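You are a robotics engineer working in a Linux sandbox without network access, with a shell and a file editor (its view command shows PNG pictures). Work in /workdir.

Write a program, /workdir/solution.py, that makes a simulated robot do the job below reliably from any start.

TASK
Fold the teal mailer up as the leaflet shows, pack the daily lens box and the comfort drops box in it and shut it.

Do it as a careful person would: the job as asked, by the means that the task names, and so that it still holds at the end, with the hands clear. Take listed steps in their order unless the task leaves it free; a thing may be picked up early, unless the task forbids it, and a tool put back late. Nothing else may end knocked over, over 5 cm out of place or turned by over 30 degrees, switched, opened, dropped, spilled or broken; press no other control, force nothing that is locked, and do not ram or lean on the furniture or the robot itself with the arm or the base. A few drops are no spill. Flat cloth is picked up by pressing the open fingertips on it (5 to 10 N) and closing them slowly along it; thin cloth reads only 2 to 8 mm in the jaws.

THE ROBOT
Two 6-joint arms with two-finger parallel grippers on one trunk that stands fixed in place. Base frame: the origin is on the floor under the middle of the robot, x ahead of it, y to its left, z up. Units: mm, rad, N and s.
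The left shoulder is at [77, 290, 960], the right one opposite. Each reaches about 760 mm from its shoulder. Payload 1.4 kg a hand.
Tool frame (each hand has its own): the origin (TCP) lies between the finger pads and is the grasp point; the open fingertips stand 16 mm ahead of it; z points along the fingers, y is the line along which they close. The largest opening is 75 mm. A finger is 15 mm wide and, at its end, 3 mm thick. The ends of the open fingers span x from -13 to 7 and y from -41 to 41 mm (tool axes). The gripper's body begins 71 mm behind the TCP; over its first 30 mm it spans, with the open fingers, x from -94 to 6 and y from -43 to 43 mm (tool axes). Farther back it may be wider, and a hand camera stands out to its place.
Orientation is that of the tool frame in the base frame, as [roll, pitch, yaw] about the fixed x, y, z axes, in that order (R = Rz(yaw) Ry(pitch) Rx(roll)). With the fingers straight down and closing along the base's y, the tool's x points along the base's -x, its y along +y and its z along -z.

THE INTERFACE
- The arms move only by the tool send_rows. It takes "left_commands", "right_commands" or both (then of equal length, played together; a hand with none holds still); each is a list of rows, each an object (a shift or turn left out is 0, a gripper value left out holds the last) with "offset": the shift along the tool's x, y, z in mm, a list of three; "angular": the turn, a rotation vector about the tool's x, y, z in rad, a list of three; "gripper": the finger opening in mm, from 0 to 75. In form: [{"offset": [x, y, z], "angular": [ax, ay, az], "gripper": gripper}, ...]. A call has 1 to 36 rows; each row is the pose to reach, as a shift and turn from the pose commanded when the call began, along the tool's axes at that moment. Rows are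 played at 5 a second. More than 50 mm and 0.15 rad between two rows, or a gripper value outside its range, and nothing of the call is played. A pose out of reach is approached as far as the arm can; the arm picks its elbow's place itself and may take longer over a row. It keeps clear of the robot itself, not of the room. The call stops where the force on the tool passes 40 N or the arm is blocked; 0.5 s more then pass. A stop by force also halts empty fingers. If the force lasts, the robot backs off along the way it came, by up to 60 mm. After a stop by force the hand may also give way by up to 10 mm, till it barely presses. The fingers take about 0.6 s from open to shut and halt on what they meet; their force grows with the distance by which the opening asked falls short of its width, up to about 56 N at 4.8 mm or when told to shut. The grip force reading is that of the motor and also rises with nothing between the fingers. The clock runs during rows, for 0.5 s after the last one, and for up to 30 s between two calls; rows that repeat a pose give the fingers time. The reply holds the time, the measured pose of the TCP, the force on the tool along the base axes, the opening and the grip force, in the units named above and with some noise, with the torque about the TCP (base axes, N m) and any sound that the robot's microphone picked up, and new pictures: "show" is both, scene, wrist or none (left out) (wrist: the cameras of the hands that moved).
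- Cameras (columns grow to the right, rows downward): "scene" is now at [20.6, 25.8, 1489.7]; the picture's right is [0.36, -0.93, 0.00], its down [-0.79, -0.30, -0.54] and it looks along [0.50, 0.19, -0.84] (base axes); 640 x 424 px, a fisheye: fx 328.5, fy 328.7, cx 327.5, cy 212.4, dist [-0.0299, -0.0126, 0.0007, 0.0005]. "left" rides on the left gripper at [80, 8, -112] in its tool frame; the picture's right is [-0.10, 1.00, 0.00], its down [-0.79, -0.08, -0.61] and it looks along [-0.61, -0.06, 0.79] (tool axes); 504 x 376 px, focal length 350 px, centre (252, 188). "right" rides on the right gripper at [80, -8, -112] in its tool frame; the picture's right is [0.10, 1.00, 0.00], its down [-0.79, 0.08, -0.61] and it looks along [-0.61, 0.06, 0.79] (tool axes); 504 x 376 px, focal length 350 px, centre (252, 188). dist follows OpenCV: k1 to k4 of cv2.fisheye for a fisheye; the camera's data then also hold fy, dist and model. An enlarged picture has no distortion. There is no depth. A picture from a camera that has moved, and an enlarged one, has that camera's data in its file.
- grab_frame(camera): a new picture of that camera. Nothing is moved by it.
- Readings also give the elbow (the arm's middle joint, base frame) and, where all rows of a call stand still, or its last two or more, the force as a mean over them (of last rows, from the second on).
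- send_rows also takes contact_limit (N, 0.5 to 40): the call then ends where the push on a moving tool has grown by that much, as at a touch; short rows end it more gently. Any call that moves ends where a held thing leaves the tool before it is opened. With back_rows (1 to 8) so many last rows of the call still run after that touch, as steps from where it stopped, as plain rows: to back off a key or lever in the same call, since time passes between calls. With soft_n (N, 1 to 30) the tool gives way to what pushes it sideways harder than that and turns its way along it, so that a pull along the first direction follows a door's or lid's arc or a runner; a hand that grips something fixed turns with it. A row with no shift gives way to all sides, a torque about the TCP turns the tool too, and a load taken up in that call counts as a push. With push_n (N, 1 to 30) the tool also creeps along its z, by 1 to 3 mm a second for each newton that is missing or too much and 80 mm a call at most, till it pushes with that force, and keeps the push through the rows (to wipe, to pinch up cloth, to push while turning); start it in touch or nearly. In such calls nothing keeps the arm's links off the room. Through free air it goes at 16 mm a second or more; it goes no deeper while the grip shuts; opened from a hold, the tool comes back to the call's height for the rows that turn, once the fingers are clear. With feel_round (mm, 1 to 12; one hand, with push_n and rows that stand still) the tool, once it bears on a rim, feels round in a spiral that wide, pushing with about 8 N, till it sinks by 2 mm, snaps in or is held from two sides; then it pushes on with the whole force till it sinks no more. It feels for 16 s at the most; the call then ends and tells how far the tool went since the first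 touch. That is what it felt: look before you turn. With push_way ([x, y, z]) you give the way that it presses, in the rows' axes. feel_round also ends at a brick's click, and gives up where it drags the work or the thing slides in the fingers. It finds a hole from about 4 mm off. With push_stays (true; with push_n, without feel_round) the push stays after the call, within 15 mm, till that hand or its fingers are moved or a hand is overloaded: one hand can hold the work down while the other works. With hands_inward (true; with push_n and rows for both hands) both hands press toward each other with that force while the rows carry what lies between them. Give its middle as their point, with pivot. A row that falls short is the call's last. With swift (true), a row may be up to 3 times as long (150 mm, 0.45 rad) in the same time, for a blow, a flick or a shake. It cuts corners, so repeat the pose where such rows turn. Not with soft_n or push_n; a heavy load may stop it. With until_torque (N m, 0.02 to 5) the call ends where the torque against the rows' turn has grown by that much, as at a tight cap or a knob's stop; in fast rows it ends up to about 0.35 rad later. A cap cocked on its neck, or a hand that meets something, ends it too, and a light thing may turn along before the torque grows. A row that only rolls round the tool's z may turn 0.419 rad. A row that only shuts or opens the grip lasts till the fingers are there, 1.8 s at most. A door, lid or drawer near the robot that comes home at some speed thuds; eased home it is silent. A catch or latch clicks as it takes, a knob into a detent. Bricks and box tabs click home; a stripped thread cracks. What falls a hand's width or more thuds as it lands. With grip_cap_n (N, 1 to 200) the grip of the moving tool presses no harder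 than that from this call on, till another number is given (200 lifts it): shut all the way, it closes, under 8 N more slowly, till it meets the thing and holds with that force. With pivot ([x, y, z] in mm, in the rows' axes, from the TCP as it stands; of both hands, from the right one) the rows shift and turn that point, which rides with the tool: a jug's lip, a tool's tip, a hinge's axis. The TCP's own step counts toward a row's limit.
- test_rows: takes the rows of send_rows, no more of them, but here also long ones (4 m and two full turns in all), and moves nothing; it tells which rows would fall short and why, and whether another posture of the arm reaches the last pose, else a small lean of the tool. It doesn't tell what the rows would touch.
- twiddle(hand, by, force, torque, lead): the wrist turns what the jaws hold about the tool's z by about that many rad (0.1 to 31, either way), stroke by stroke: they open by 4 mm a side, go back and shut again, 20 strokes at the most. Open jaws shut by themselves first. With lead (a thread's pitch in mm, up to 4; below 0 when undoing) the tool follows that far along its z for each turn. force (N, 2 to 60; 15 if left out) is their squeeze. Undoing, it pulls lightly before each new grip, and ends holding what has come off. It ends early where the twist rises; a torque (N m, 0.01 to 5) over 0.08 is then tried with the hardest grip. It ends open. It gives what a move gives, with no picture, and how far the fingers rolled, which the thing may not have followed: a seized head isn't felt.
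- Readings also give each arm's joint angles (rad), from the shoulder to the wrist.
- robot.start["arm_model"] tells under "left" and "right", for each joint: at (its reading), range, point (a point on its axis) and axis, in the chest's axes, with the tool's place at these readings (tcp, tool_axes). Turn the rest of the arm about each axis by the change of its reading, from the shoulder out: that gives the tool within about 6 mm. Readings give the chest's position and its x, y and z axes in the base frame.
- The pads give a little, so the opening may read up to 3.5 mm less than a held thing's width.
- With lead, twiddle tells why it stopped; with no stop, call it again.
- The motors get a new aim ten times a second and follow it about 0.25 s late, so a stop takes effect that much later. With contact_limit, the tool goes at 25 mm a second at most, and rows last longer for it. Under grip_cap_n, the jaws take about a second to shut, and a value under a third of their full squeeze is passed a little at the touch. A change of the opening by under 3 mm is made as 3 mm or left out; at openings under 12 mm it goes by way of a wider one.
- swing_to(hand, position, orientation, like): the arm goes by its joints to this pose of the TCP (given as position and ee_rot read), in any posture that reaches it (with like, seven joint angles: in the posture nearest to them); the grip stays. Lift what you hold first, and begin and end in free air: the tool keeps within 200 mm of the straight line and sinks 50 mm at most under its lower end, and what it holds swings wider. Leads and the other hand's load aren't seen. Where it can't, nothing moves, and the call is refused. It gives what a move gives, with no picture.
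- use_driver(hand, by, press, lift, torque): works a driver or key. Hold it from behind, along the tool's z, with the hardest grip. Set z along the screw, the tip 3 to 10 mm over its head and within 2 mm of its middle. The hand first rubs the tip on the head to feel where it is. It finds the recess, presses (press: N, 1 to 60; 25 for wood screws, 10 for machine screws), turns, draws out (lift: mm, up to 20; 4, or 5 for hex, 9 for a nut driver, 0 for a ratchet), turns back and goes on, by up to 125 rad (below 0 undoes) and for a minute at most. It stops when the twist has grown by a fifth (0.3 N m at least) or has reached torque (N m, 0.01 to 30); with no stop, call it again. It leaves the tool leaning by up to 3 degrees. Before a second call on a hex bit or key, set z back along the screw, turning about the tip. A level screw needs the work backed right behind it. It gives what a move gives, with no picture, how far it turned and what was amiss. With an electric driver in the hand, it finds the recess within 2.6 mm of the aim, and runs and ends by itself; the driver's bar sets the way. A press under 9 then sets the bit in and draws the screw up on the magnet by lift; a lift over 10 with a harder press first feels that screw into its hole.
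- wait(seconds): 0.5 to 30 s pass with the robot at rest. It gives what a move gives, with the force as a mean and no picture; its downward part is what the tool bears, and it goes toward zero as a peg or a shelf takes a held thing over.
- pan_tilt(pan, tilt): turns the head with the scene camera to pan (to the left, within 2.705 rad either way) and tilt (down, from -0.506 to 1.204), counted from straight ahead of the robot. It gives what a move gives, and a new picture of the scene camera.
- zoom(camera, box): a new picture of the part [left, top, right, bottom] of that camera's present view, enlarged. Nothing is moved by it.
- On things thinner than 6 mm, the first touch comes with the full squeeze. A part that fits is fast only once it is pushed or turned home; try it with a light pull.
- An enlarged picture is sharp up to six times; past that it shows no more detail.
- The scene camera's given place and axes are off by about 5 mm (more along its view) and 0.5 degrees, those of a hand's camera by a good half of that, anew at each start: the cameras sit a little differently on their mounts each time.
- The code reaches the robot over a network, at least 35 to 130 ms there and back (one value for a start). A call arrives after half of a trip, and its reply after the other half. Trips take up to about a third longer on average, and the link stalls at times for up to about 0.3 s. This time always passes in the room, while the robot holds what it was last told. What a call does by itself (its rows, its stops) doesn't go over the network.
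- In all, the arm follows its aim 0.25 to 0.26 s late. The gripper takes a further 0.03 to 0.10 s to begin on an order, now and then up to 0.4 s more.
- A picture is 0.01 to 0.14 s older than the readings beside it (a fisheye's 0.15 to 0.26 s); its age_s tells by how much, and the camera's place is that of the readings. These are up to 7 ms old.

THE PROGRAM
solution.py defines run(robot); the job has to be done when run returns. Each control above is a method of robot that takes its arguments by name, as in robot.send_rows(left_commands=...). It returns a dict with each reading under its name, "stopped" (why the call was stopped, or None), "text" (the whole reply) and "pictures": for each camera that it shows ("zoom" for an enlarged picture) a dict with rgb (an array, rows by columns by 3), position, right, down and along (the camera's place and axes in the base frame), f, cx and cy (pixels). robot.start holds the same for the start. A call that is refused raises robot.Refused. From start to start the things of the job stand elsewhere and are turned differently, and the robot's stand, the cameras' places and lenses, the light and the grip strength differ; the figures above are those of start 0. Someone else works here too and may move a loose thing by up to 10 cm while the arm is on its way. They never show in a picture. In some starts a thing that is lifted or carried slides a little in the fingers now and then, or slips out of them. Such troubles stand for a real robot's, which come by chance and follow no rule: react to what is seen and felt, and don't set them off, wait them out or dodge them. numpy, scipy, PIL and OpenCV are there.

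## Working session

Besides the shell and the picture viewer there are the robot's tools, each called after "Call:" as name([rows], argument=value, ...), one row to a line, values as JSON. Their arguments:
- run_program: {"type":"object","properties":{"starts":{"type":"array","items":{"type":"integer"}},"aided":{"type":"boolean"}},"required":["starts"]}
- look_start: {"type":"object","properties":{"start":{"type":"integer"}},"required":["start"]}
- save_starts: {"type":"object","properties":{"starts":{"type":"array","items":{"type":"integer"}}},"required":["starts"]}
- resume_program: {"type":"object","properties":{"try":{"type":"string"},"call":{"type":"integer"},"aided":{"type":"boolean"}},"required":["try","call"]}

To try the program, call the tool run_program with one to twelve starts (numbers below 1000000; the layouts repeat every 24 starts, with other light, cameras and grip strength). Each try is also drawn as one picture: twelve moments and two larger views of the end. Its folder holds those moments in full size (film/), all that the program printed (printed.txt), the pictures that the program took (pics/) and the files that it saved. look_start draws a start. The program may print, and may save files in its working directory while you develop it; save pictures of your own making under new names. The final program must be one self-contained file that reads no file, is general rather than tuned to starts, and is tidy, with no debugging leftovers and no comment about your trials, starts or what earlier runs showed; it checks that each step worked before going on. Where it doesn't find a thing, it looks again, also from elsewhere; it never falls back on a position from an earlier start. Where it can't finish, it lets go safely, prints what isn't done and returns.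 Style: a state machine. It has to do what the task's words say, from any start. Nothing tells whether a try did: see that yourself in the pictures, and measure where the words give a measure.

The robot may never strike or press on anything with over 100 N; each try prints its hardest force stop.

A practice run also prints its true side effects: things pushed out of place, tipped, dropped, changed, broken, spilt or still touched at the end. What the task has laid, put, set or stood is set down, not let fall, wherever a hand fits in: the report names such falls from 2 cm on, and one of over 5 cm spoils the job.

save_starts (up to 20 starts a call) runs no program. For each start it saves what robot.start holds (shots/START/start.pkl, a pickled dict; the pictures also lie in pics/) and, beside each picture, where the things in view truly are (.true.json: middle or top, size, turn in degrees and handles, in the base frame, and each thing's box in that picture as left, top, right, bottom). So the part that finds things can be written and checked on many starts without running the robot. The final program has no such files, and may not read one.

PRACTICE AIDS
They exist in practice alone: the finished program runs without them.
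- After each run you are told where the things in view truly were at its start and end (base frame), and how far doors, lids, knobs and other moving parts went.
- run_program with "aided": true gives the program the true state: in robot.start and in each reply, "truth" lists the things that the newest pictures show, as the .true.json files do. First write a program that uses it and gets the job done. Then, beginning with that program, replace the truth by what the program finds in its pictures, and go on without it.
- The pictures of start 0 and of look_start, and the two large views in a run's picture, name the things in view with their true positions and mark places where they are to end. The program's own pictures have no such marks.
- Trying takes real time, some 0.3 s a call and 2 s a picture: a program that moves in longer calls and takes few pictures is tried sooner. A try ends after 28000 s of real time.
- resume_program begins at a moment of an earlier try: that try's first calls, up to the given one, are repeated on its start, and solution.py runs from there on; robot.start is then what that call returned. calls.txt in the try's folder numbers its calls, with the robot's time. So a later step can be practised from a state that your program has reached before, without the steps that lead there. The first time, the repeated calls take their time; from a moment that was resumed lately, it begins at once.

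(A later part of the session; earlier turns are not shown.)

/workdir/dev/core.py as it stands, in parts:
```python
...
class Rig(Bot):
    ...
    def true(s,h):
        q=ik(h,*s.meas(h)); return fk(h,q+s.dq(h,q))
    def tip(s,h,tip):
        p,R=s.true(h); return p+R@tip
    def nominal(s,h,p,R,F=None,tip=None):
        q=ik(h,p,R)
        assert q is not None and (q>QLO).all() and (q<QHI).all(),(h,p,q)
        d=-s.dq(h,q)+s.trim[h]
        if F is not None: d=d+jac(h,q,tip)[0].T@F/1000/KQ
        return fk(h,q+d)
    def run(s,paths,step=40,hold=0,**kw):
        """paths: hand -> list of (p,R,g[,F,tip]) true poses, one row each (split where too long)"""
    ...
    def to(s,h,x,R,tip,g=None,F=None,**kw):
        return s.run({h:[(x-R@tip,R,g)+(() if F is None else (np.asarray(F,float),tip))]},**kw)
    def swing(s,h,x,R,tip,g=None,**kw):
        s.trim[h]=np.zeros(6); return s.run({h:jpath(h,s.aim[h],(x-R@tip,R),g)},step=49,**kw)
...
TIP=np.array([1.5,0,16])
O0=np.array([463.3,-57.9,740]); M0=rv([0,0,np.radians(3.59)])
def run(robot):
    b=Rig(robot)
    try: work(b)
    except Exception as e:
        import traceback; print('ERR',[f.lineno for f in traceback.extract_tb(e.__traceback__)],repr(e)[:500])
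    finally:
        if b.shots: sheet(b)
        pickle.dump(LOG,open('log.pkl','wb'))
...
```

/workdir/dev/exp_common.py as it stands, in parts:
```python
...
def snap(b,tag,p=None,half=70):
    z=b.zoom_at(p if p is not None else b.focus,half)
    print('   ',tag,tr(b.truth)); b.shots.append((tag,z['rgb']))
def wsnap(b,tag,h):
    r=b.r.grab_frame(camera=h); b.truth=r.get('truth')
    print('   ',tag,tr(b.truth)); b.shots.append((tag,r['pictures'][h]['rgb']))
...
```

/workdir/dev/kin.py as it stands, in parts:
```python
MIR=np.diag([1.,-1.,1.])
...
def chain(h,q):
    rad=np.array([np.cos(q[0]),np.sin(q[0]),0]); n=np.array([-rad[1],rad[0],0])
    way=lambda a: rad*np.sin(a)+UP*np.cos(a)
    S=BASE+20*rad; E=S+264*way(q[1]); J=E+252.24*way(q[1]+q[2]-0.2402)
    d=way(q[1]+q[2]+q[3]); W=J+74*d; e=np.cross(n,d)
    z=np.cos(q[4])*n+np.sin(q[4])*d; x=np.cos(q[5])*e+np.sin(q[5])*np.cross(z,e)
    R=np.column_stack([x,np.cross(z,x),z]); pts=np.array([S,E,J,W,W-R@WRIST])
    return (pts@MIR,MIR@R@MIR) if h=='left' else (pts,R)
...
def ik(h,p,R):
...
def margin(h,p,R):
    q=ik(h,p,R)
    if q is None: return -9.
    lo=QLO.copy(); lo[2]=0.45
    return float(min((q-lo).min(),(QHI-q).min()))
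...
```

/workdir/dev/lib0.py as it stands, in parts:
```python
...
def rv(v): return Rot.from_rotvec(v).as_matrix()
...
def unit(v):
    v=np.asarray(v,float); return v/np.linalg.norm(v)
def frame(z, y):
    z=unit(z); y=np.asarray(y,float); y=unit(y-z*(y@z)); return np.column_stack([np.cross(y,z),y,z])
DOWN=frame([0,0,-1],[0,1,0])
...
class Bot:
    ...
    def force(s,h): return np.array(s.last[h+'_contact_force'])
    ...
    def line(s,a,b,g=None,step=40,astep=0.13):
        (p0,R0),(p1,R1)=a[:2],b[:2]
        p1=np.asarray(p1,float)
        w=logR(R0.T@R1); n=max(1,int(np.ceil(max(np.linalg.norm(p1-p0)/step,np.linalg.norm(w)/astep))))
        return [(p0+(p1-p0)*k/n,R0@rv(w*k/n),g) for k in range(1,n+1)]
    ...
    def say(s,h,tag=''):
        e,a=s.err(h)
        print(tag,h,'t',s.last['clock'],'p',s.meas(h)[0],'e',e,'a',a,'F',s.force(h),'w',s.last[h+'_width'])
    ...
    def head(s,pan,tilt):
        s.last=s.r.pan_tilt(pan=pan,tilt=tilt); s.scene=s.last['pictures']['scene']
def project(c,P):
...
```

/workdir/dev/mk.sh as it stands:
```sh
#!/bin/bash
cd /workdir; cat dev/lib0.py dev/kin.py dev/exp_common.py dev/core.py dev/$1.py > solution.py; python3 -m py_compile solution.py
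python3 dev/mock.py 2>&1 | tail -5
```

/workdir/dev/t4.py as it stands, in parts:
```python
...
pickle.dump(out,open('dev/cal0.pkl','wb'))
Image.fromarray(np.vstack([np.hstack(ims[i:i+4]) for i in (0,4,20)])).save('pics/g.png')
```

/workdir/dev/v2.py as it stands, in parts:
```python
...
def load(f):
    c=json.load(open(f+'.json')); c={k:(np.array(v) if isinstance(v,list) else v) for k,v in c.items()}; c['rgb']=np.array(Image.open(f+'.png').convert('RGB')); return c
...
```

View /workdir/runs/016_start0/film.png

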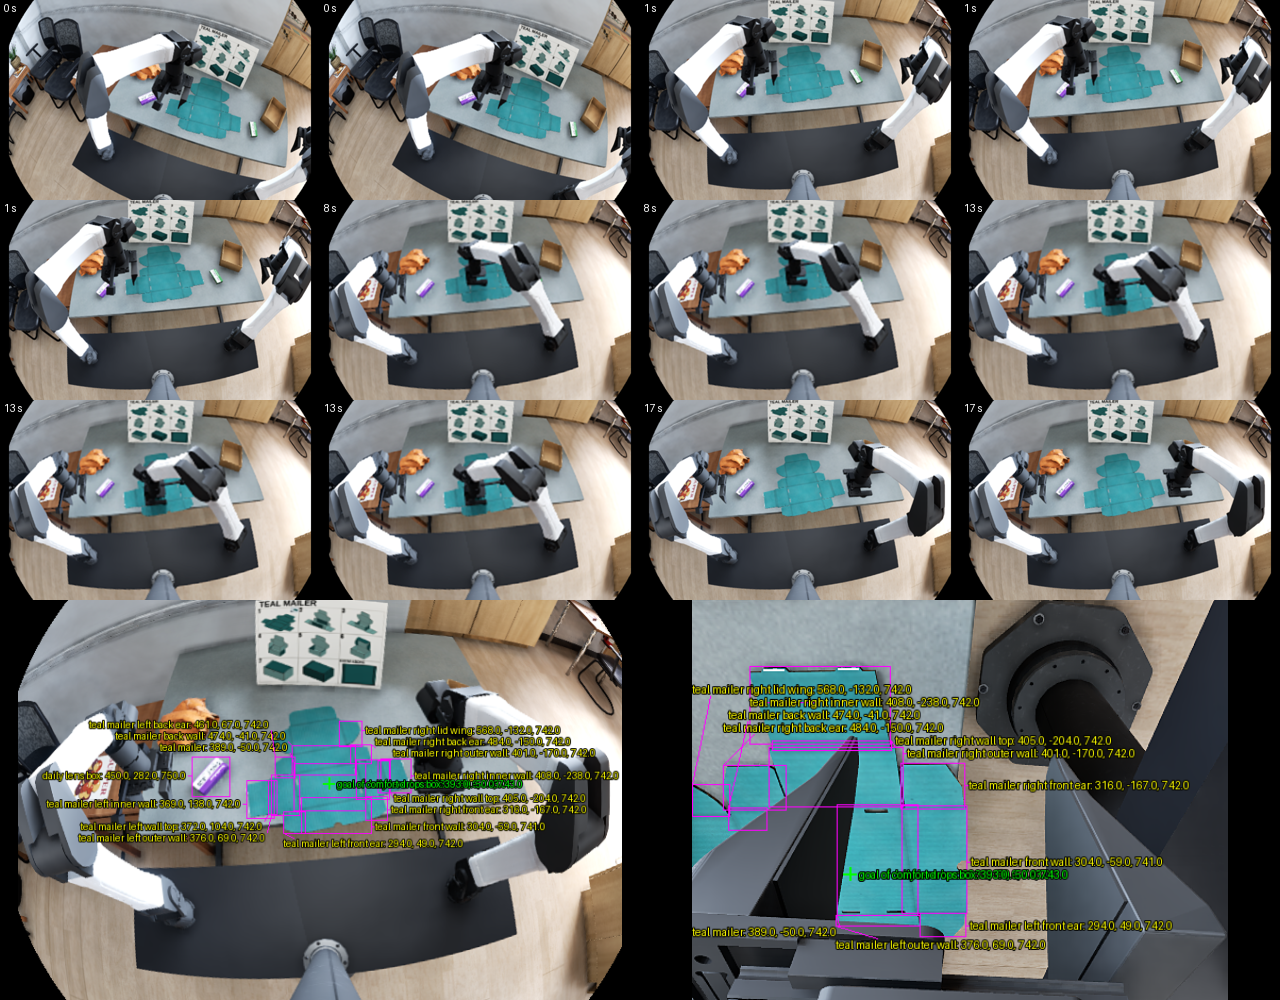

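```bash
cd /workdir; cat > dev/t9.py <<'EOF'
exec(open('dev/lib0.py').read())
import json,glob
f=sorted(glob.glob('runs/016_start0/pics/*scene*.json')); print(f)
c=json.load(open([x for x in f if 'true' not in x][-1])); print(c)
EOF
python3 dev/t9.py; ls runs/016_start0 runs/016_start0/pics runs/016_start0/film
```

```text
['runs/016_start0/pics/000_scene.json', 'runs/016_start0/pics/001_scene.json']
{'position': [14.7, -6.1, 1479.8], 'right': [-0.0993, -0.9951, 0.0], 'down': [-0.9081, 0.0906, -0.4087], 'along': [0.4067, -0.0406, -0.9126], 'f': 328.5, 'cx': 327.5, 'cy': 212.4, 'fy': 328.7, 'dist': [-0.0299, -0.0126, 0.0007, 0.0005], 'model': 'fisheye', 'age_s': 0.241}
runs/016_start0:
calls.txt
film
film.png
log.pkl
pics
printed.txt
sheet.png
solution.py

runs/016_start0/film:
00_0s.png
01_0s.png
02_1s.png
03_1s.png
04_1s.png
05_8s.png
06_8s.png
07_13s.png
08_13s.png
09_13s.png
10_17s.png
11_17s.png

runs/016_start0/pics:
000_left.json
000_left.png
000_right.json
000_right.png
000_scene.json
000_scene.png
001_scene.json
001_scene.png
018_zoom.json
018_zoom.png
```

```bash
cd /workdir; cat > dev/t9.py <<'EOF'
exec(open('dev/lib0.py').read())
import json,glob
from PIL import Image
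c=json.load(open('runs/016_start0/pics/001_scene.json')); c={k:(np.array(v) if isinstance(v,list) else v) for k,v in c.items()}
im=np.array(Image.open('runs/016_start0/pics/001_scene.png').convert('RGB'))
def rect(z,x0,x1,y0,y1):
    X,Y=np.meshgrid(np.arange(x1,x0,-2.),np.arange(y1,y0,-2.),indexing='ij'); uv=project(c,np.stack([X,Y,X*0+z],-1)).astype(np.float32)
    o=cv2.remap(im,uv[...,0],uv[...,1],cv2.INTER_CUBIC)
    for x in range(int(x0),int(x1),50): cv2.line(o,(0,int((x1-x)/2)),(15,int((x1-x)/2)),(255,255,0)); cv2.putText(o,str(x),(16,int((x1-x)/2)+4),0,0.4,(255,255,0))
    return o
Image.fromarray(np.vstack([rect(893,-100,300,-600,600),rect(740,200,1000,-600,600)])).save('pics/g.png')
EOF
python3 dev/t9.py
```

```text
(no output)
```

View /workdir/pics/g.png

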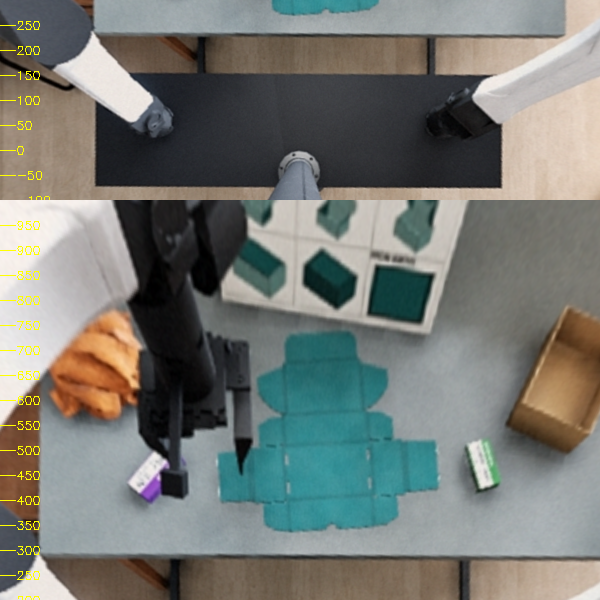

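```bash
cd /workdir; cat > dev/geo.py <<'EOF'
# offline clearance tool
for _f in ('lib0','kin'): exec(open(f'/workdir/dev/{_f}.py').read())
rad=np.radians; TIP=np.array([1.5,0,16.])
X,Y,Z=np.eye(3)
def arc(cu,cv,r,a0,a1,n=4): return [(cu+r*np.cos(a),cv+r*np.sin(a)) for a in np.radians(np.linspace(a0,a1,n))]
def rect(u0,u1,v0,v1): return [(u0,v0),(u1,v0),(u1,v1),(u0,v1)]
PAN={'base':(None,None,None,rect(-54,54,-88,88)),'F':('base',(-54,0),(0,1),rect(-116,-54,-85,85)),'B':('base',(54,0),(0,-1),rect(54,117.5,-85,85)),
     'lid':('B',(117.5,0),(0,-1),rect(117.5,219.5,-77,77)),'T':('lid',(219.5,0),(0,-1),[(219.5,-72)]+arc(255,-52,20,-90,0)+arc(255,52,20,0,90)+[(219.5,72)])}
for S,s in (('L',1),('R',-1)):
    m=lambda P:[(u,s*v) for u,v in P]; ear=[(56.5,85),(114.5,85),(113,110),(98,134),(60,134),(56.5,130)]
    PAN[S+'f']=('F',(0,s*85),(s,0),m([(-u,v) for u,v in ear])); PAN[S+'b']=('B',(0,s*85),(s,0),m(ear))
    PAN[S+'o']=('base',(0,s*88),(s,0),m(rect(-54.5,54.5,88,151.4))); PAN[S+'t']=(S+'o',(0,s*151.4),(s,0),m(rect(-51,51,151.4,158.4)))
    PAN[S+'i']=(S+'t',(0,s*158.4),(s,0),m([(-51,158.4),(51,158.4),(47.5,217.5),(37,220.5),(-37,220.5),(-47.5,217.5)]))
    PAN[S+'w']=('lid',(0,s*76.5),(s,0),m([(118,77),(120,88),(123,97),(129,106),(140,116),(161,130),(194,130),(212,77)]))
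def poses(ang,o=np.zeros(3),M=np.eye(3)):
    T={}
    for k,(par,p,ax,poly) in PAN.items():
        if par is None: T[k]=(np.asarray(o,float),M); continue
        t,R=T[par]; r=rv(np.array([*ax,0.])*rad(ang.get(k,0))); p=np.array([*p,1.5]); T[k]=(t+R@(p-r@p),R@r)
    return T
def hand_pts(h,w):
    P=[];K=[]
    for back in (0,3,6,10,15,20,28,36,43,50,57,64,71,78):
        x0=np.interp(back,[0,10,50,71],[-4,-13,-50,-94]); th=np.interp(back,[0,28,75],[2.5,6.5,21])
        for x in np.linspace(x0,7,2+int((7-x0)/12)):
            for s in (1,-1):
                for y in (0,th): P.append([x,s*(w/2+y),16-back]); K.append(0 if back<=36 else 1)
    for z in (-71,-86,-101):
        for x in np.linspace(-94,6,9):
            for y in np.linspace(-43,43,8):
                if z==-71 or x in (-94,6) or abs(y)==43: P.append([x,y,z]); K.append(2)
    for z in (-115,-130,-145,-160):
        for a in np.linspace(0,2*np.pi,12,endpoint=False): P.append([-44+30*np.cos(a),30*np.sin(a),z]); K.append(3)
    cy=8 if h=='left' else -8
    for x in np.linspace(-10,75,8): P.append([x,cy,-117]); K.append(4)
    for d in np.ndindex(2,2,2): P.append(np.array([87,cy,-120])+(np.array(d)-0.5)*26); K.append(4)
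    return np.array(P,float),np.array(K)
def pdist(P,T,k):
    t,R=T[k]; L=(P-t)@R; poly=np.array(PAN[k][3],float); a=poly; d=np.roll(poly,-1,0)-a; w=L[:,None,:2]-a
    s=np.clip((w*d).sum(-1)/(d*d).sum(-1),0,1); e=np.linalg.norm(w-s[...,None]*d,axis=-1).min(1); c=d[:,0]*w[...,1]-d[:,1]*w[...,0]
    e[(c>=0).all(1)|(c<=0).all(1)]=0
    return np.hypot(e,L[:,2]-1.5)-1.5
CAPS=np.array([(0,0,0,10,-5,0,-55,8),(0,-5,0,5,-70,0,-58,8),(0,-5,28,-85,-80,28,-85,17),(0,-5,-28,-85,-80,-28,-85,17),(0,-44,0,-100,-44,0,-160,36),(0,-20,-4,-122,85,-8,-120,8),(0,86,-8,-120,88,-8,-120,17),
      (1,0,0,0,-55,0,0,43),(1,-30,0,-20,0,0,-74,39),(1,0,-15,-74,0,15,-74,41),(2,0,0,0,0,0,-200,43)],float)
def caps(h,p,R):
    if h=='left': p,R=MIR@p,MIR@R@MIR
    q=ik('right',p,R); pts,R=chain('right',q); S,E,J,W,P=pts; n=np.array([-np.sin(q[0]),np.cos(q[0]),0]); d=unit(W-J); f=unit(J-E)
    F=[(P,R),(W,np.column_stack([np.cross(n,d),n,d])),(J,np.column_stack([np.cross(n,f),n,f]))]
    t=np.linspace(0,1,8)[:,None]; out=np.array([F[int(c[0])][0]+(c[1:4]*(1-t)+c[4:7]*t)@F[int(c[0])][1].T for c in CAPS])
    return out@MIR if h=='left' else out
RADS=np.repeat(CAPS[:,7],8)
def armgap(a,b):
    A,B=caps('left',*a).reshape(-1,3),caps('right',*b).reshape(-1,3)
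    return (np.linalg.norm(A[:,None]-B,axis=-1)-RADS[:,None]-RADS).min()
def bodygap(h,p,R):
    A=caps(h,p,R).reshape(-1,3); d=np.maximum(np.abs(A-[40,0,880])-[112,405,13],0)
    return (np.linalg.norm(d,axis=1)-RADS).min()
def tablegap(h,p,R,w,edge=290,kmin=1):
    P,K=hand_pts(h,w); P=p+P[K>=kmin]@R.T; A=caps(h,p,R).reshape(-1,3)[56:]
    f=lambda P:np.where((P[:,0]>edge)&(P[:,2]<740),P[:,2]-740,np.hypot(np.maximum(edge-P[:,0],0),np.maximum(P[:,2]-740,0)))
    return min(f(P).min(),(f(A)-RADS[56:]+7).min())
def boxgap(h,p,R,w,T,kmin=1,skip=(),kmax=9,who=False):
    P,K=hand_pts(h,w); P=p+P[(K>=kmin)&(K<=kmax)]@R.T; A=caps(h,p,R).reshape(-1,3)[56:]
    d={k:min(pdist(P,T,k).min(),(pdist(A,T,k)-RADS[56:]+7).min()) for k in PAN if k not in skip}; k=min(d,key=d.get)
    return (k,round(d[k],1)) if who else d[k]
def ori(az,tilt,roll):
    """tool z leans by tilt toward azimuth az; roll 0 = camera on the upper side (toward az), +90 = camera to the left of az"""
    return rv(Z*rad(az))@rv(-Y*rad(tilt))@rv(Z*rad(roll))@np.diag([1.,-1,-1])
def draw(scenes,fn='/workdir/pics/g.png',c=(400,0,800),sc=0.7,W=400):
    from PIL import Image
    rows=[]
    for T,hands in scenes:
        ims=[]
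        for ex,ey in ((-Y,-X),(-Y,-Z),(X,-Z)):
            im=np.full((W*3//4,W,3),255,np.uint8); f=lambda P:np.round(np.stack([(P-c)@ex,(P-c)@ey],-1)*sc+[W/2,W*3/8]).astype(np.int32)
            cv2.polylines(im,[f(np.array([[290,-500,740],[290,500,740],[900,500,740],[900,-500,740.]]))],True,(150,150,150))
            cv2.polylines(im,[f(np.array([[-70,-405,893],[152,-405,893],[152,405,893],[-70,405,893.]]))],True,(0,0,0))
            for k in PAN: cv2.polylines(im,[f(T[k][0]+np.array([[*x,1.5] for x in PAN[k][3]])@T[k][1].T)],True,(0,140,140))
            for h,p,R,w in hands:
                col=(220,0,0) if h=='left' else (0,0,220); P,K=hand_pts(h,w); Q=f(p+P@R.T)
                for sel in ((K<2)&(P[:,1]>=0),(K<2)&(P[:,1]<=0),K==2,K==3,(K==4)&(P[:,0]<76),(K==4)&(P[:,0]>72)): cv2.polylines(im,[cv2.convexHull(Q[sel])],True,col)
                for A,r in zip(caps(h,p,R)[7:],CAPS[7:,7]):
                    a=np.linspace(0,6.28,16); cv2.polylines(im,[cv2.convexHull(np.vstack([q+np.round((r-7)*sc*np.stack([np.cos(a),np.sin(a)],1)) for q in f(A[[0,-1]])]).astype(np.int32))],True,tuple(int(0.4*x+150) for x in col))
            im[:,-1]=0; im[-1]=0; ims.append(im)
        rows.append(np.hstack(ims))
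    Image.fromarray(np.vstack(rows)).save(fn)
EOF
cat > dev/t10.py <<'EOF'
exec(open('/workdir/dev/geo.py').read())
o=np.array([389,-50,740.]); M=rv(Z*rad(6)); W=lambda *x:o+M@np.array(x,float)
# check against the two refusals
for th,x in ((45,W(-54-70,-35,39)),):
    a=rad(th); r=-M[:,0]*np.cos(a)+Z*np.sin(a); n=M[:,0]*np.sin(a)+Z*np.cos(a); R=frame(-r*np.cos(0.2)+M[:,1]*np.sin(0.2),-n); print('body',bodygap('right',x-R@TIP,R))
res=[]
for t in (25,30,35):
  for be in (0,10,20,30,40):
    a=rad(90-t); r=-M[:,0]*np.cos(a)+Z*np.sin(a); n=M[:,0]*np.sin(a)+Z*np.cos(a); R=frame(-r*np.cos(rad(be))+M[:,1]*np.sin(rad(be)),-n)
    p=W(-120,0,-12)-R@TIP
    print(t,be,round(margin('right',p,R),2),round(bodygap('right',p,R)),end=' | ')
  print()
EOF
python3 dev/t10.py; cat runs/016_start0/calls.txt
```

```text
body -33.514778568717624
25 0 0.75 -7 | 25 10 0.58 -5 | 25 20 0.43 -2 | 25 30 0.3 4 | 25 40 0.22 2 | 
30 0 0.71 -21 | 30 10 0.53 -20 | 30 20 0.38 -16 | 30 30 0.26 -10 | 30 40 0.18 -11 | 
35 0 0.67 -34 | 35 10 0.49 -34 | 35 20 0.34 -30 | 35 30 0.22 -23 | 35 40 0.15 -23 | 
1 1.4 s pan_tilt
2 1.5 s test_rows
3 3.5 s send_rows
4 3.6 s test_rows
5 7.9 s send_rows
6 8.0 s test_rows
7 9.2 s send_rows
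8 9.3 s test_rows
9 10.3 s send_rows
10 10.4 s test_rows
11 13.2 s send_rows
12 13.3 s test_rows
13 14.3 s send_rows
14 14.4 s test_rows
15 16.9 s send_rows
16 17.0 s zoom
17 17.1 s test_rows
```

```bash
cd /workdir; cat > dev/t10.py <<'EOF'
exec(open('/workdir/dev/geo.py').read())
o=np.array([350,0,740.]); M=np.eye(3); W=lambda *x:o+M@np.array(x,float)
for sy in (1,-1):
  for dn,fw in ((20,0),(30,0),(20,15),(35,15)):
    out=[]
    for th in (20,40,60,90,110,130):
        a=rad(th); r=X*np.cos(a)+Z*np.sin(a); n=-X*np.sin(a)+Z*np.cos(a)
        R=frame([np.tan(rad(fw)),-1,-np.tan(rad(dn))],sy*n); x=W(54,65,1.5)+124*r; p=x-R@TIP
        m=margin('left',p,R); out.append('%5.2f/%3d/%3d'%(m,tablegap('left',p,R,40) if m>-1 else 0,np.degrees(ik('left',p,R)[5]) if m>-1 else 0))
    print(sy,'cam',R[:,0].round(1),dn,fw,' '.join(out))
print('presser')
T=poses({'B':125},o); 
for az in (0,20,40):
  for tilt in (25,35,45):
    out=[]
    for roll in (0,180):
        R=frame(ori(az,tilt,0)[:,2],Y*(1 if roll else -1)); p=W(0,10,3)-R@TIP; m=margin('right',p,R)
        out.append((round(m,2),round(bodygap('right',p,R)),boxgap('right',p,R,75,T,who=True)))
    print(az,tilt,out)
EOF
python3 dev/t10.py
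```

```text
1 cam [-0.6 -0.3  0.7] 20 0 -1.07/  0/  0 -0.72/ 17/159 -0.37/ 36/139  0.10/ 60/112  0.35/ 45/ 95  0.35/ 27/ 78
1 cam [-0.6 -0.4  0.7] 30 0 -1.00/  0/  0 -0.61/ 34/152 -0.26/ 55/132  0.18/ 78/107  0.46/ 64/ 91  0.52/ 44/ 75
1 cam [-0.6 -0.4  0.7] 20 15 -0.47/  0/-144 -0.87/ 15/-167 -0.91/ 34/170 -0.38/ 55/139 -0.06/ 44/121  0.24/ 28/104
1 cam [-0.5 -0.6  0.6] 35 15 -0.74/ 21/-160 -0.97/ 39/173 -0.57/ 63/150 -0.09/ 82/123  0.17/ 72/108  0.42/ 54/ 93
-1 cam [ 0.6  0.3 -0.7] 20 0  0.34/ 29/  0  0.35/ 46/-17  0.36/ 60/-33  0.38/ 75/-56  0.40/ 70/-70  0.39/ 62/-85
-1 cam [ 0.6  0.4 -0.7] 30 0  0.51/ 38/ -3  0.52/ 70/-22  0.53/ 85/-38  0.55/101/-59  0.58/ 96/-73  0.49/ 86/-87
-1 cam [ 0.6  0.4 -0.7] 20 15  0.48/ 28/ 30  0.50/ 44/ 10  0.53/ 57/ -8  0.59/ 73/-34  0.38/ 71/-49  0.17/ 65/-64
-1 cam [ 0.5  0.6 -0.6] 35 15  0.69/ 42/ 16  0.72/ 77/ -5  0.74/ 94/-24  0.80/113/-46  0.56/111/-58  0.34/100/-70
presser
0 25 [(-0.06, 37, ('T', np.float64(-9.2))), (1.2, 55, ('T', np.float64(-4.4)))]
0 35 [(-0.04, 13, ('F', np.float64(4.2))), (1.05, 62, ('T', np.float64(-35.4)))]
0 45 [(-0.04, -21, ('F', np.float64(-1.5))), (0.89, 59, ('T', np.float64(-33.4)))]
20 25 [(-0.14, 41, ('T', np.float64(-18.1))), (1.1, 58, ('T', np.float64(-1.3)))]
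20 35 [(-0.18, 10, ('F', np.float64(-1.0))), (0.91, 64, ('T', np.float64(-30.2)))]
20 45 [(-0.25, -28, ('F', np.float64(-1.5))), (0.76, 55, ('T', np.float64(-36.5)))]
40 25 [(-0.21, 53, ('T', np.float64(-33.7))), (1.05, 63, ('lid', np.float64(-1.4)))]
40 35 [(-0.26, 16, ('T', np.float64(-8.0))), (0.85, 68, ('T', np.float64(-15.7)))]
40 45 [(-0.35, -19, ('F', np.float64(-1.2))), (0.68, 65, ('T', np.float64(-36.0)))]
```

```bash
cd /workdir; cat > dev/t10.py <<'EOF'
exec(open('/workdir/dev/geo.py').read())
o=np.array([350,0,740.]); M=np.eye(3); W=lambda *x:o+M@np.array(x,float)
def Bp(th):
    a=rad(th); r=X*np.cos(a)+Z*np.sin(a); n=-X*np.sin(a)+Z*np.cos(a)
    R=frame([np.tan(rad(8)),-1,-np.tan(rad(25))],-n); x=W(54,65,1.5)+124*r; return x-R@TIP,R
T=poses({'B':125},o); res=[]
for u,v in ((-10,0),(-10,-30),(-15,30)):
 for az in (50,70,90):
  for tilt in (35,45,55):
    for sy in (1,-1):
      for ya in (0,30,60,90):
        z=ori(az,tilt,0)[:,2]; y=sy*np.array([np.cos(rad(ya)),-np.sin(rad(ya)),0]); z=unit(z-y*(z@y)); R=frame(z,y); p=W(u,v,3)-R@TIP; m=margin('right',p,R)
        if m<0.1: continue
        g=(bodygap('right',p,R),boxgap('right',p,R,75,T),tablegap('right',p,R,75),armgap(Bp(125),(p,R)))
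        res.append((round(min(g),1),u,v,z.round(2),y.round(2),round(m,2),np.round(g)))
for r in sorted(res,key=lambda r:-r[0])[:8]: print(*r)
EOF
python3 dev/t10.py
```

```text
-0.3 -10 -30 [ 0.4  0.7 -0.6] [-0.9  0.5 -0. ] 0.5 [51. -0. 11. 91.]
-0.6 -10 -30 [ 0.3  0.6 -0.7] [-0.9  0.5 -0. ] 0.59 [72. -1. 24. 78.]
-0.6 -10 -30 [ 0.3  0.6 -0.7] [-0.9  0.5 -0. ] 0.59 [72. -1. 24. 78.]
-0.9 -10 0 [ 0.2  0.  -1. ] [-0.  1. -0.] 1.01 [56. -1. 44. 17.]
-0.9 -10 0 [ 0.  0. -1.] [-0.  1. -0.] 0.73 [85. -1. 46. 20.]
-0.9 -10 0 [ 0.  0. -1.] [-0.  1. -0.] 0.73 [85. -1. 46. 20.]
-0.9 -10 0 [ 0.  0. -1.] [-0.  1. -0.] 0.73 [84. -1. 46. 20.]
-0.9 -10 -30 [ 0.   0.7 -0.7] [-1.  0. -0.] 0.77 [124.  -1.  13.  91.]
```

```bash
cd /workdir; cat > dev/e8.py <<'EOF'
X,Y,Z=np.eye(3)
def mframe(b):
    t=[t for t in b.truth if t['name']=='teal mailer'][0]
    return np.array([t['centre'][0],t['centre'][1],740.]), rv([0,0,rad(t['yaw']+90)])
def work(b):
    o,M=O0,M0; W=lambda u,v,z: o+M@np.array([u,v,z]); h='right'
    b.head(-0.1,1.15); b.focus=np.array([420,-10,790.])
    b.swing('left',np.array([330,380,900.]),DOWN,TIP)
    goal=np.array([350,0,743.]); R=M@DOWN
    b.swing(h,W(0,0,25),R,TIP,75); b.to(h,W(0,0,3),R,TIP,step=10); b.to(h,W(0,0,3),R,TIP,F=-UP*8,hold=1); b.say(h)
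    d=unit(goal-W(0,0,3)); x0=b.tip(h,TIP); print(x0)
    b.to(h,W(0,0,3)+d*50,R,TIP,F=-UP*8+d*3,step=4,hold=1); print('tip moved',b.tip(h,TIP)-x0,b.force(h)); wsnap(b,'d1',h); x0=b.tip(h,TIP)
    b.to(h,goal,DOWN,TIP,F=-UP*8+d*3,step=12,hold=1); print('tip moved',b.tip(h,TIP)-x0,b.force(h)); wsnap(b,'d2',h)
    o1,M1=mframe(b); x=goal+(goal-o1)*[1,1,0]
    b.to(h,x,DOWN,TIP,F=-UP*8+d*3,step=4,hold=1); b.to(h,b.tip(h,TIP)+UP*25,DOWN,TIP); wsnap(b,'d3',h)
    o,M=mframe(b); U,V=M[:,0],M[:,1]
    R=frame(-Z+0.2*V,-U); b.swing(h,W(-100,-25,20),R,TIP,0); b.to(h,W(-100,-25,3),R,TIP,step=5); b.to(h,W(-100,-25,-9),R,TIP,step=3,hold=2); b.say(h); snap(b,'tilt',half=90)
    print([(t['name'][12:],t['centre']) for t in b.truth if 'lid' in t['name']])
    def Bp(th,v=65):
        a=rad(th); r=U*np.cos(a)+Z*np.sin(a); n=-U*np.sin(a)+Z*np.cos(a)
        return W(54,v,1.5)+124*r, frame(U*np.tan(rad(8))-V-Z*np.tan(rad(25)),-n)
    x,R=Bp(0); x=x+Z*22; out=x-R[:,2]*85
    b.swing('left',out+Z*40,R,TIP,36); b.to('left',out*[1,1,0]+Z*(x[2]+14),R,TIP); b.to('left',x,R,TIP,step=10,hold=1); wsnap(b,'fork','left'); snap(b,'fork',half=90)
    b.to(h,W(-100,-25,25),frame(-Z+0.2*V,-U),TIP,step=5); snap(b,'released',half=90)
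    o,M=mframe(b); U,V=M[:,0],M[:,1]
    R=frame(-Z+0.4*U,V); b.swing(h,W(0,0,45),R,TIP,75); b.to(h,W(0,0,3),R,TIP,step=8); b.to(h,W(0,0,3),R,TIP,F=-UP*14,hold=1); b.say(h); wsnap(b,'pressed','left')
    th=15
    for goal in (45,70,90):
        b.run({'left':[(Bp(t)[0]-Bp(t)[1]@TIP,Bp(t)[1],36) for t in np.linspace(th,goal+8,10)]},hold=1); b.say('left'); wsnap(b,'at%d'%goal,'left'); snap(b,'at',half=90)
        th=goal-22
        b.run({'left':[(Bp(t)[0]-Bp(t)[1]@TIP,Bp(t)[1],75) for t in np.linspace(goal,th,5)]},hold=1); wsnap(b,'back%d'%goal,'left'); snap(b,'back',half=90)
EOF
dev/mk.sh e8
```

```text
mock ok 31 calls 32 s
```

Call:
run_program(starts=[0], aided=true)

```text
start 0: the program ran to its end; ended at 55 s after 62 calls; force stops 0; side effects: order mailer is still touched; picture: runs/017_start0/film.png
truly, at the start (base frame, mm): teal mailer middle [461.0, -58.0, 741.0], turned -86.0 degrees; daily lens box middle [450.0, 282.0, 750.0], turned 140.0 degrees; teal mailer inside top [465.0, -57.0, 743.0], turned -86.0 degrees; comfort drops box middle [468.0, -362.0, 749.0], turned -164.0 degrees; teal mailer left front ear middle [370.0, 45.0, 741.0], turned to -0.0 degrees (shut 90.0, open 0.0); teal mailer left inner wall middle [448.0, 131.0, 741.0], turned to 0.0 degrees (shut 90.0, open 0.0); teal mailer left wall top middle [450.0, 97.0, 741.0], turned to 0.0 degrees (shut 90.0, open 0.0); teal mailer left outer wall middle [453.0, 62.0, 741.0], turned to -0.0 degrees (shut 90.0, open 0.0); teal mailer front wall middle [376.0, -63.0, 741.0], turned to 0.0 degrees (shut 90.0, open 0.0); teal mailer left back ear middle [537.0, 56.0, 741.0], turned to 0.0 degrees (shut 90.0, open 0.0); mailing box middle [617.0, -518.0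, 770.0], turned 155.0 degrees; teal mailer back wall middle [546.0, -52.0, 741.0], turned to -0.0 degrees (shut 90.0, open 0.0); teal mailer right front ear middle [384.0, -172.0, 741.0], turned to -0.0 degrees (shut 90.0, open 0.0); teal mailer left lid wing middle [623.0, 53.0, 741.0], turned to 0.0 degrees (shut 90.0, open 0.0); teal mailer right inner wall middle [473.0, -246.0, 741.0], turned to 0.0 degrees (shut 90.0, open 0.0); teal mailer right outer wall middle [469.0, -177.0, 741.0], turned to -0.0 degrees (shut 90.0, open 0.0)
truly, at the end (base frame, mm): teal mailer middle [355.0, -14.0, 741.0], turned -97.0 degrees; daily lens box middle [450.0, 282.0, 750.0], turned 140.0 degrees; teal mailer inside top [359.0, -14.0, 743.0], turned -97.0 degrees; comfort drops box middle [468.0, -362.0, 749.0], turned -164.0 degrees; teal mailer front wall middle [270.0, -4.0, 742.0], turned to 1.3 degrees (shut 90.0, open 0.0); teal mailer back wall middle [440.0, -24.0, 742.0], turned to 0.0 degrees (shut 90.0, open 0.0); teal mailer left lid wing middle [535.0, 60.0, 755.0], turned to 35.1 degrees (shut 90.0, open 0.0); teal mailer left back ear middle [452.0, 84.0, 742.0], turned to 0.0 degrees (shut 90.0, open 0.0); teal mailer right outer wall middle [340.0, -133.0, 742.0], turned to 0.3 degrees (shut 90.0, open 0.0); teal mailer left outer wall middle [369.0, 105.0, 742.0], turned to 0.1 degrees (shut 90.0, open 0.0); teal mailer right front ear middle [258.0, -112.0, 742.0], turned to 0.0 degrees (shut 90.0, open 0.0); teal mailer left front ear middle [285.0, 104.0, 742.0], turned to 0.1 degrees (shut 90.0, open 0.0); teal mailer lid middle [523.0, -35.0, 742.0], turned to -0.0 degrees (shut 90.0, open 0.0); teal mailer right back ear middle [425.0, -132.0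, 742.0], turned to 0.1 degrees (shut 90.0, open 0.0); teal mailer right wall top middle [336.0, -168.0, 742.0], turned to 0.0 degrees (shut 90.0, open 0.0); teal mailer left wall top middle [374.0, 140.0, 742.0], turned to 0.0 degrees (shut 90.0, open 0.0)
truly, parts that move: teal mailer left front ear turns from 90 (shut) to 0 (open) degrees: -0 at the start, -0 to 0.1 on the way, 0.1 at the end; teal mailer left inner wall turns from 90 (shut) to 0 (open) degrees: 0 at the start, 0 to 0 on the way, 0 at the end; teal mailer left wall top turns from 90 (shut) to 0 (open) degrees: 0 at the start, 0 to 0 on the way, 0 at the end; teal mailer left outer wall turns from 90 (shut) to 0 (open) degrees: -0 at the start, -0 to 0.2 on the way, 0.1 at the end; teal mailer front wall turns from 90 (shut) to 0 (open) degrees: 0 at the start, -2.8 to 2.4 on the way, 1.3 at the end; teal mailer left back ear turns from 90 (shut) to 0 (open) degrees: 0 at the start, 0 to 0 on the way, 0 at the end; teal mailer back wall turns from 90 (shut) to 0 (open) degrees: -0 at the start, -0.2 to 12.2 on the way, 0 at the end; teal mailer right front ear turns from 90 (shut) to 0 (open) degrees: -0 at the start, -0 to -0 on the way, 0 at the end
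 right t 10.2 p [461.  -58.7 759.8] e [-3.7  1.8  7.1] a [0.7 1.1 0.2] F [ 5.   3.9 10.6] w 74.7
[462.1 -57.5 742.4]
tip moved [-36.1  23.2   0.2] [ 5.4 -1.5 11.6]
    d1 M[431.0, -40.0, 741.0] y-86.0 t0
tip moved [-67.4  35.4   1.1] [ 6.  -2.9 15. ]
    d2 M[375.0, -13.0, 741.0] y-87.0 t0
    d3 M[350.0, 0.0, 742.0] y-86.0 t0
 right t 27.2 p [252.7 -36.8 748.6] e [ 0.5 -2.1  2. ] a [-0.6 -0.2 -0.6] F [-0.1 -0.2  3.4] w 0.0
    tilt M[347.0, 0.0, 758.0] y-87.0 t16 F=-3
[]
    fork M[348.0, -14.0, 760.0] y-94.0 t18 F=-2
    fork M[348.0, -14.0, 760.0] y-94.0 t18 F=-2
    released M[350.0, -16.0, 758.0] y-96.0 t15 Lw=1 F=-2
 right t 43.0 p [342.8 -16.1 759.7] e [12.8  9.6 11.4] a [ 1.6 -3.1  0.4] F [-1.3 -3.4 20.9] w 74.4
    pressed M[355.0, -14.0, 741.0] y-97.0 t0 Lw=35 F=1 B=12 lid=4
 left t 46.6 p [484.5  52.8 851.7] e [-1.1 -0.2 -2.4] a [-0.1  1.5  0.3] F [ 4.9  0.  -1.1] w 36.0
    at45 M[355.0, -14.0, 741.0] y-97.0 t0 F=1 Lw=47
    at M[355.0, -14.0, 741.0] y-97.0 t0 F=1 Lw=47
    back45 M[355.0, -14.0, 741.0] y-97.0 t0 Lw=29 F=1
    back M[355.0, -14.0, 741.0] y-97.0 t0 Lw=29 F=1
 left t 52.2 p [433.5  57.7 874.2] e [-2.9  1.1 -1.5] a [-0.3  1.4 -0. ] F [ 3.2  0.5 -0.8] w 36.0
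    at70 M[355.0, -14.0, 741.0] y-97.0 t0 F=1 Lw=35
    at M[355.0, -14.0, 741.0] y-97.0 t0 F=1 Lw=35
    back70 M[355.0, -14.0, 741.0] y-97.0 t0 F=1 Lw=35
    back M[355.0, -14.0, 741.0] y-97.0 t0 F=1 Lw=35
ERR [208, 244, 191, 35] RuntimeError('left hand would fall short: row 7, 8, 9, 10, 11 (row 7: the arm would meet the other arm; short by 8.0 mm and 0.052 rad; another posture of the arm reaches the last pose)')
```

View /workdir/runs/017_start0/sheet.png

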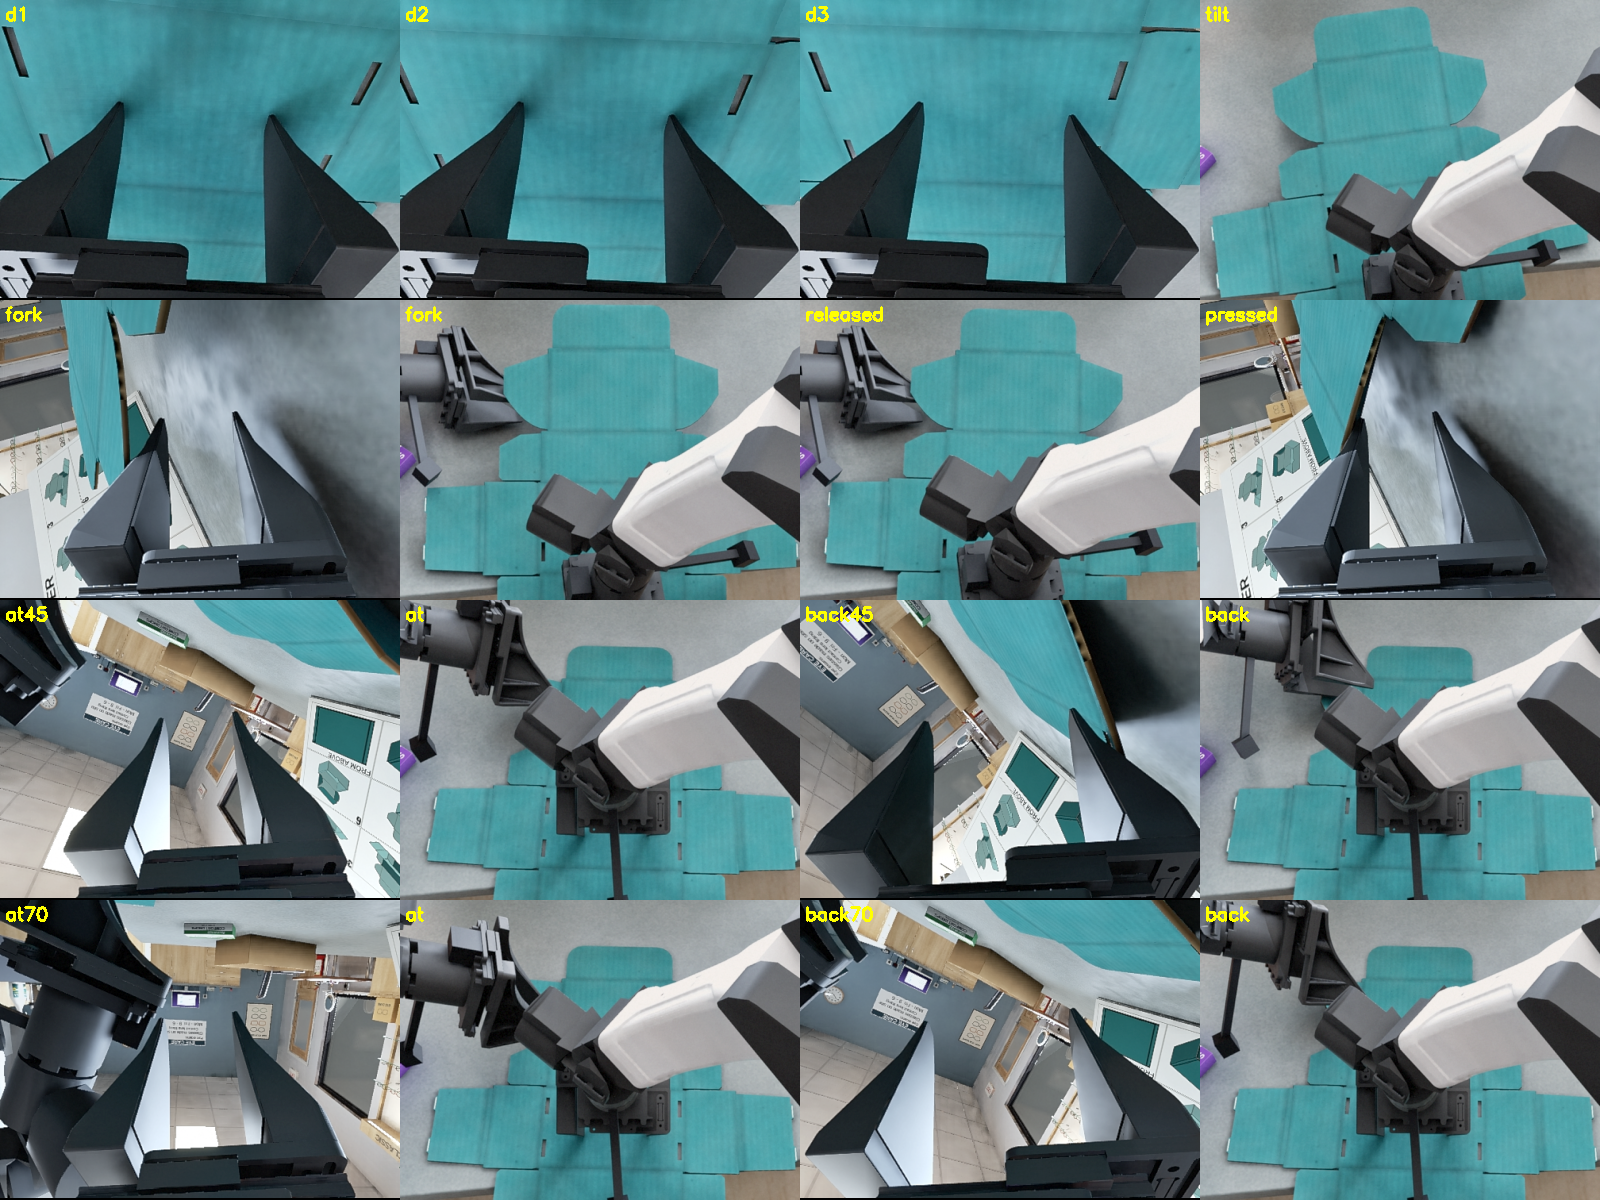

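```bash
cd /workdir; tail -8 runs/017_start0/calls.txt; cat > dev/e9.py <<'EOF'
X,Y,Z=np.eye(3)
def mframe(b):
    t=[t for t in b.truth if t['name']=='teal mailer'][0]
    return np.array([t['centre'][0],t['centre'][1],740.]), rv([0,0,rad(t['yaw']+90)])
def resync(b,h,p,R):
    pn,Rn=b.nominal(h,p,R); b.last=b.r.swing_to(hand=h,position=[float(x) for x in pn],orientation=[float(x) for x in Rot.from_matrix(Rn).as_euler('xyz')],like=[float(x) for x in np.insert(ik(h,pn,Rn),2,0)]); b.cmd[h]=(pn,Rn); b.aim[h]=(p,R)
def work(b):
    o,M=np.array([355,-14,740.]),rv(Z*rad(-7)); W=lambda u,v,z: o+M@np.array([u,v,z]); U,V=M[:,0],M[:,1]
    b.focus=W(170,60,20)
    for h in b.cmd:
        p,R=b.true(h); b.run({h:[(p+Z*40+(Y*60 if h=='left' else 0),R,None)]}); resync(b,h,*b.aim[h])
    h='right'; R=frame(-Z+0.8*V+0.3*U,U*-1); print(margin(h,W(170,-20,3)-R@TIP,R))
    b.swing(h,W(170,-20,45),R,TIP,0); b.to(h,W(170,-20,3),R,TIP,step=8); b.to(h,W(170,-20,3),R,TIP,F=-UP*12,hold=1); b.say(h)
    h='left'; R=frame(-Z-1.2*V+0.3*U,V+Z); print(margin(h,W(175,140,10)-R@TIP,R))
    def P(th,r=40,off=3): a=rad(th); return W(175,76.5+r*np.cos(a)+off*np.sin(a),1.5+r*np.sin(a)-off*np.cos(a))
    b.swing(h,W(175,150,40),R,TIP,0); b.to(h,W(175,135,8),R,TIP); th=15
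    b.to(h,P(th),R,TIP,step=8); wsnap(b,'start',h)
    for goal in (60,80,100,120,140):
        b.run({h:[(P(t)-R@TIP,R,None) for t in np.linspace(th,goal,10)]},hold=1); wsnap(b,'at%d'%goal,h); print(b.force(h))
        th=goal-50
        b.run({h:[(P(t)-R@TIP,R,None) for t in np.linspace(goal,th,5)]},hold=1); wsnap(b,'back%d'%goal,h)
    b.r.wait(seconds=20); wsnap(b,'later',h)
EOF
dev/mk.sh e9
```

```text
55 52.2 s send_rows
56 52.2 s grab_frame
57 52.4 s zoom
58 52.5 s test_rows
59 54.5 s send_rows
60 54.6 s grab_frame
61 54.7 s zoom
62 54.8 s test_rows
mock ok 0 calls 0 s
```

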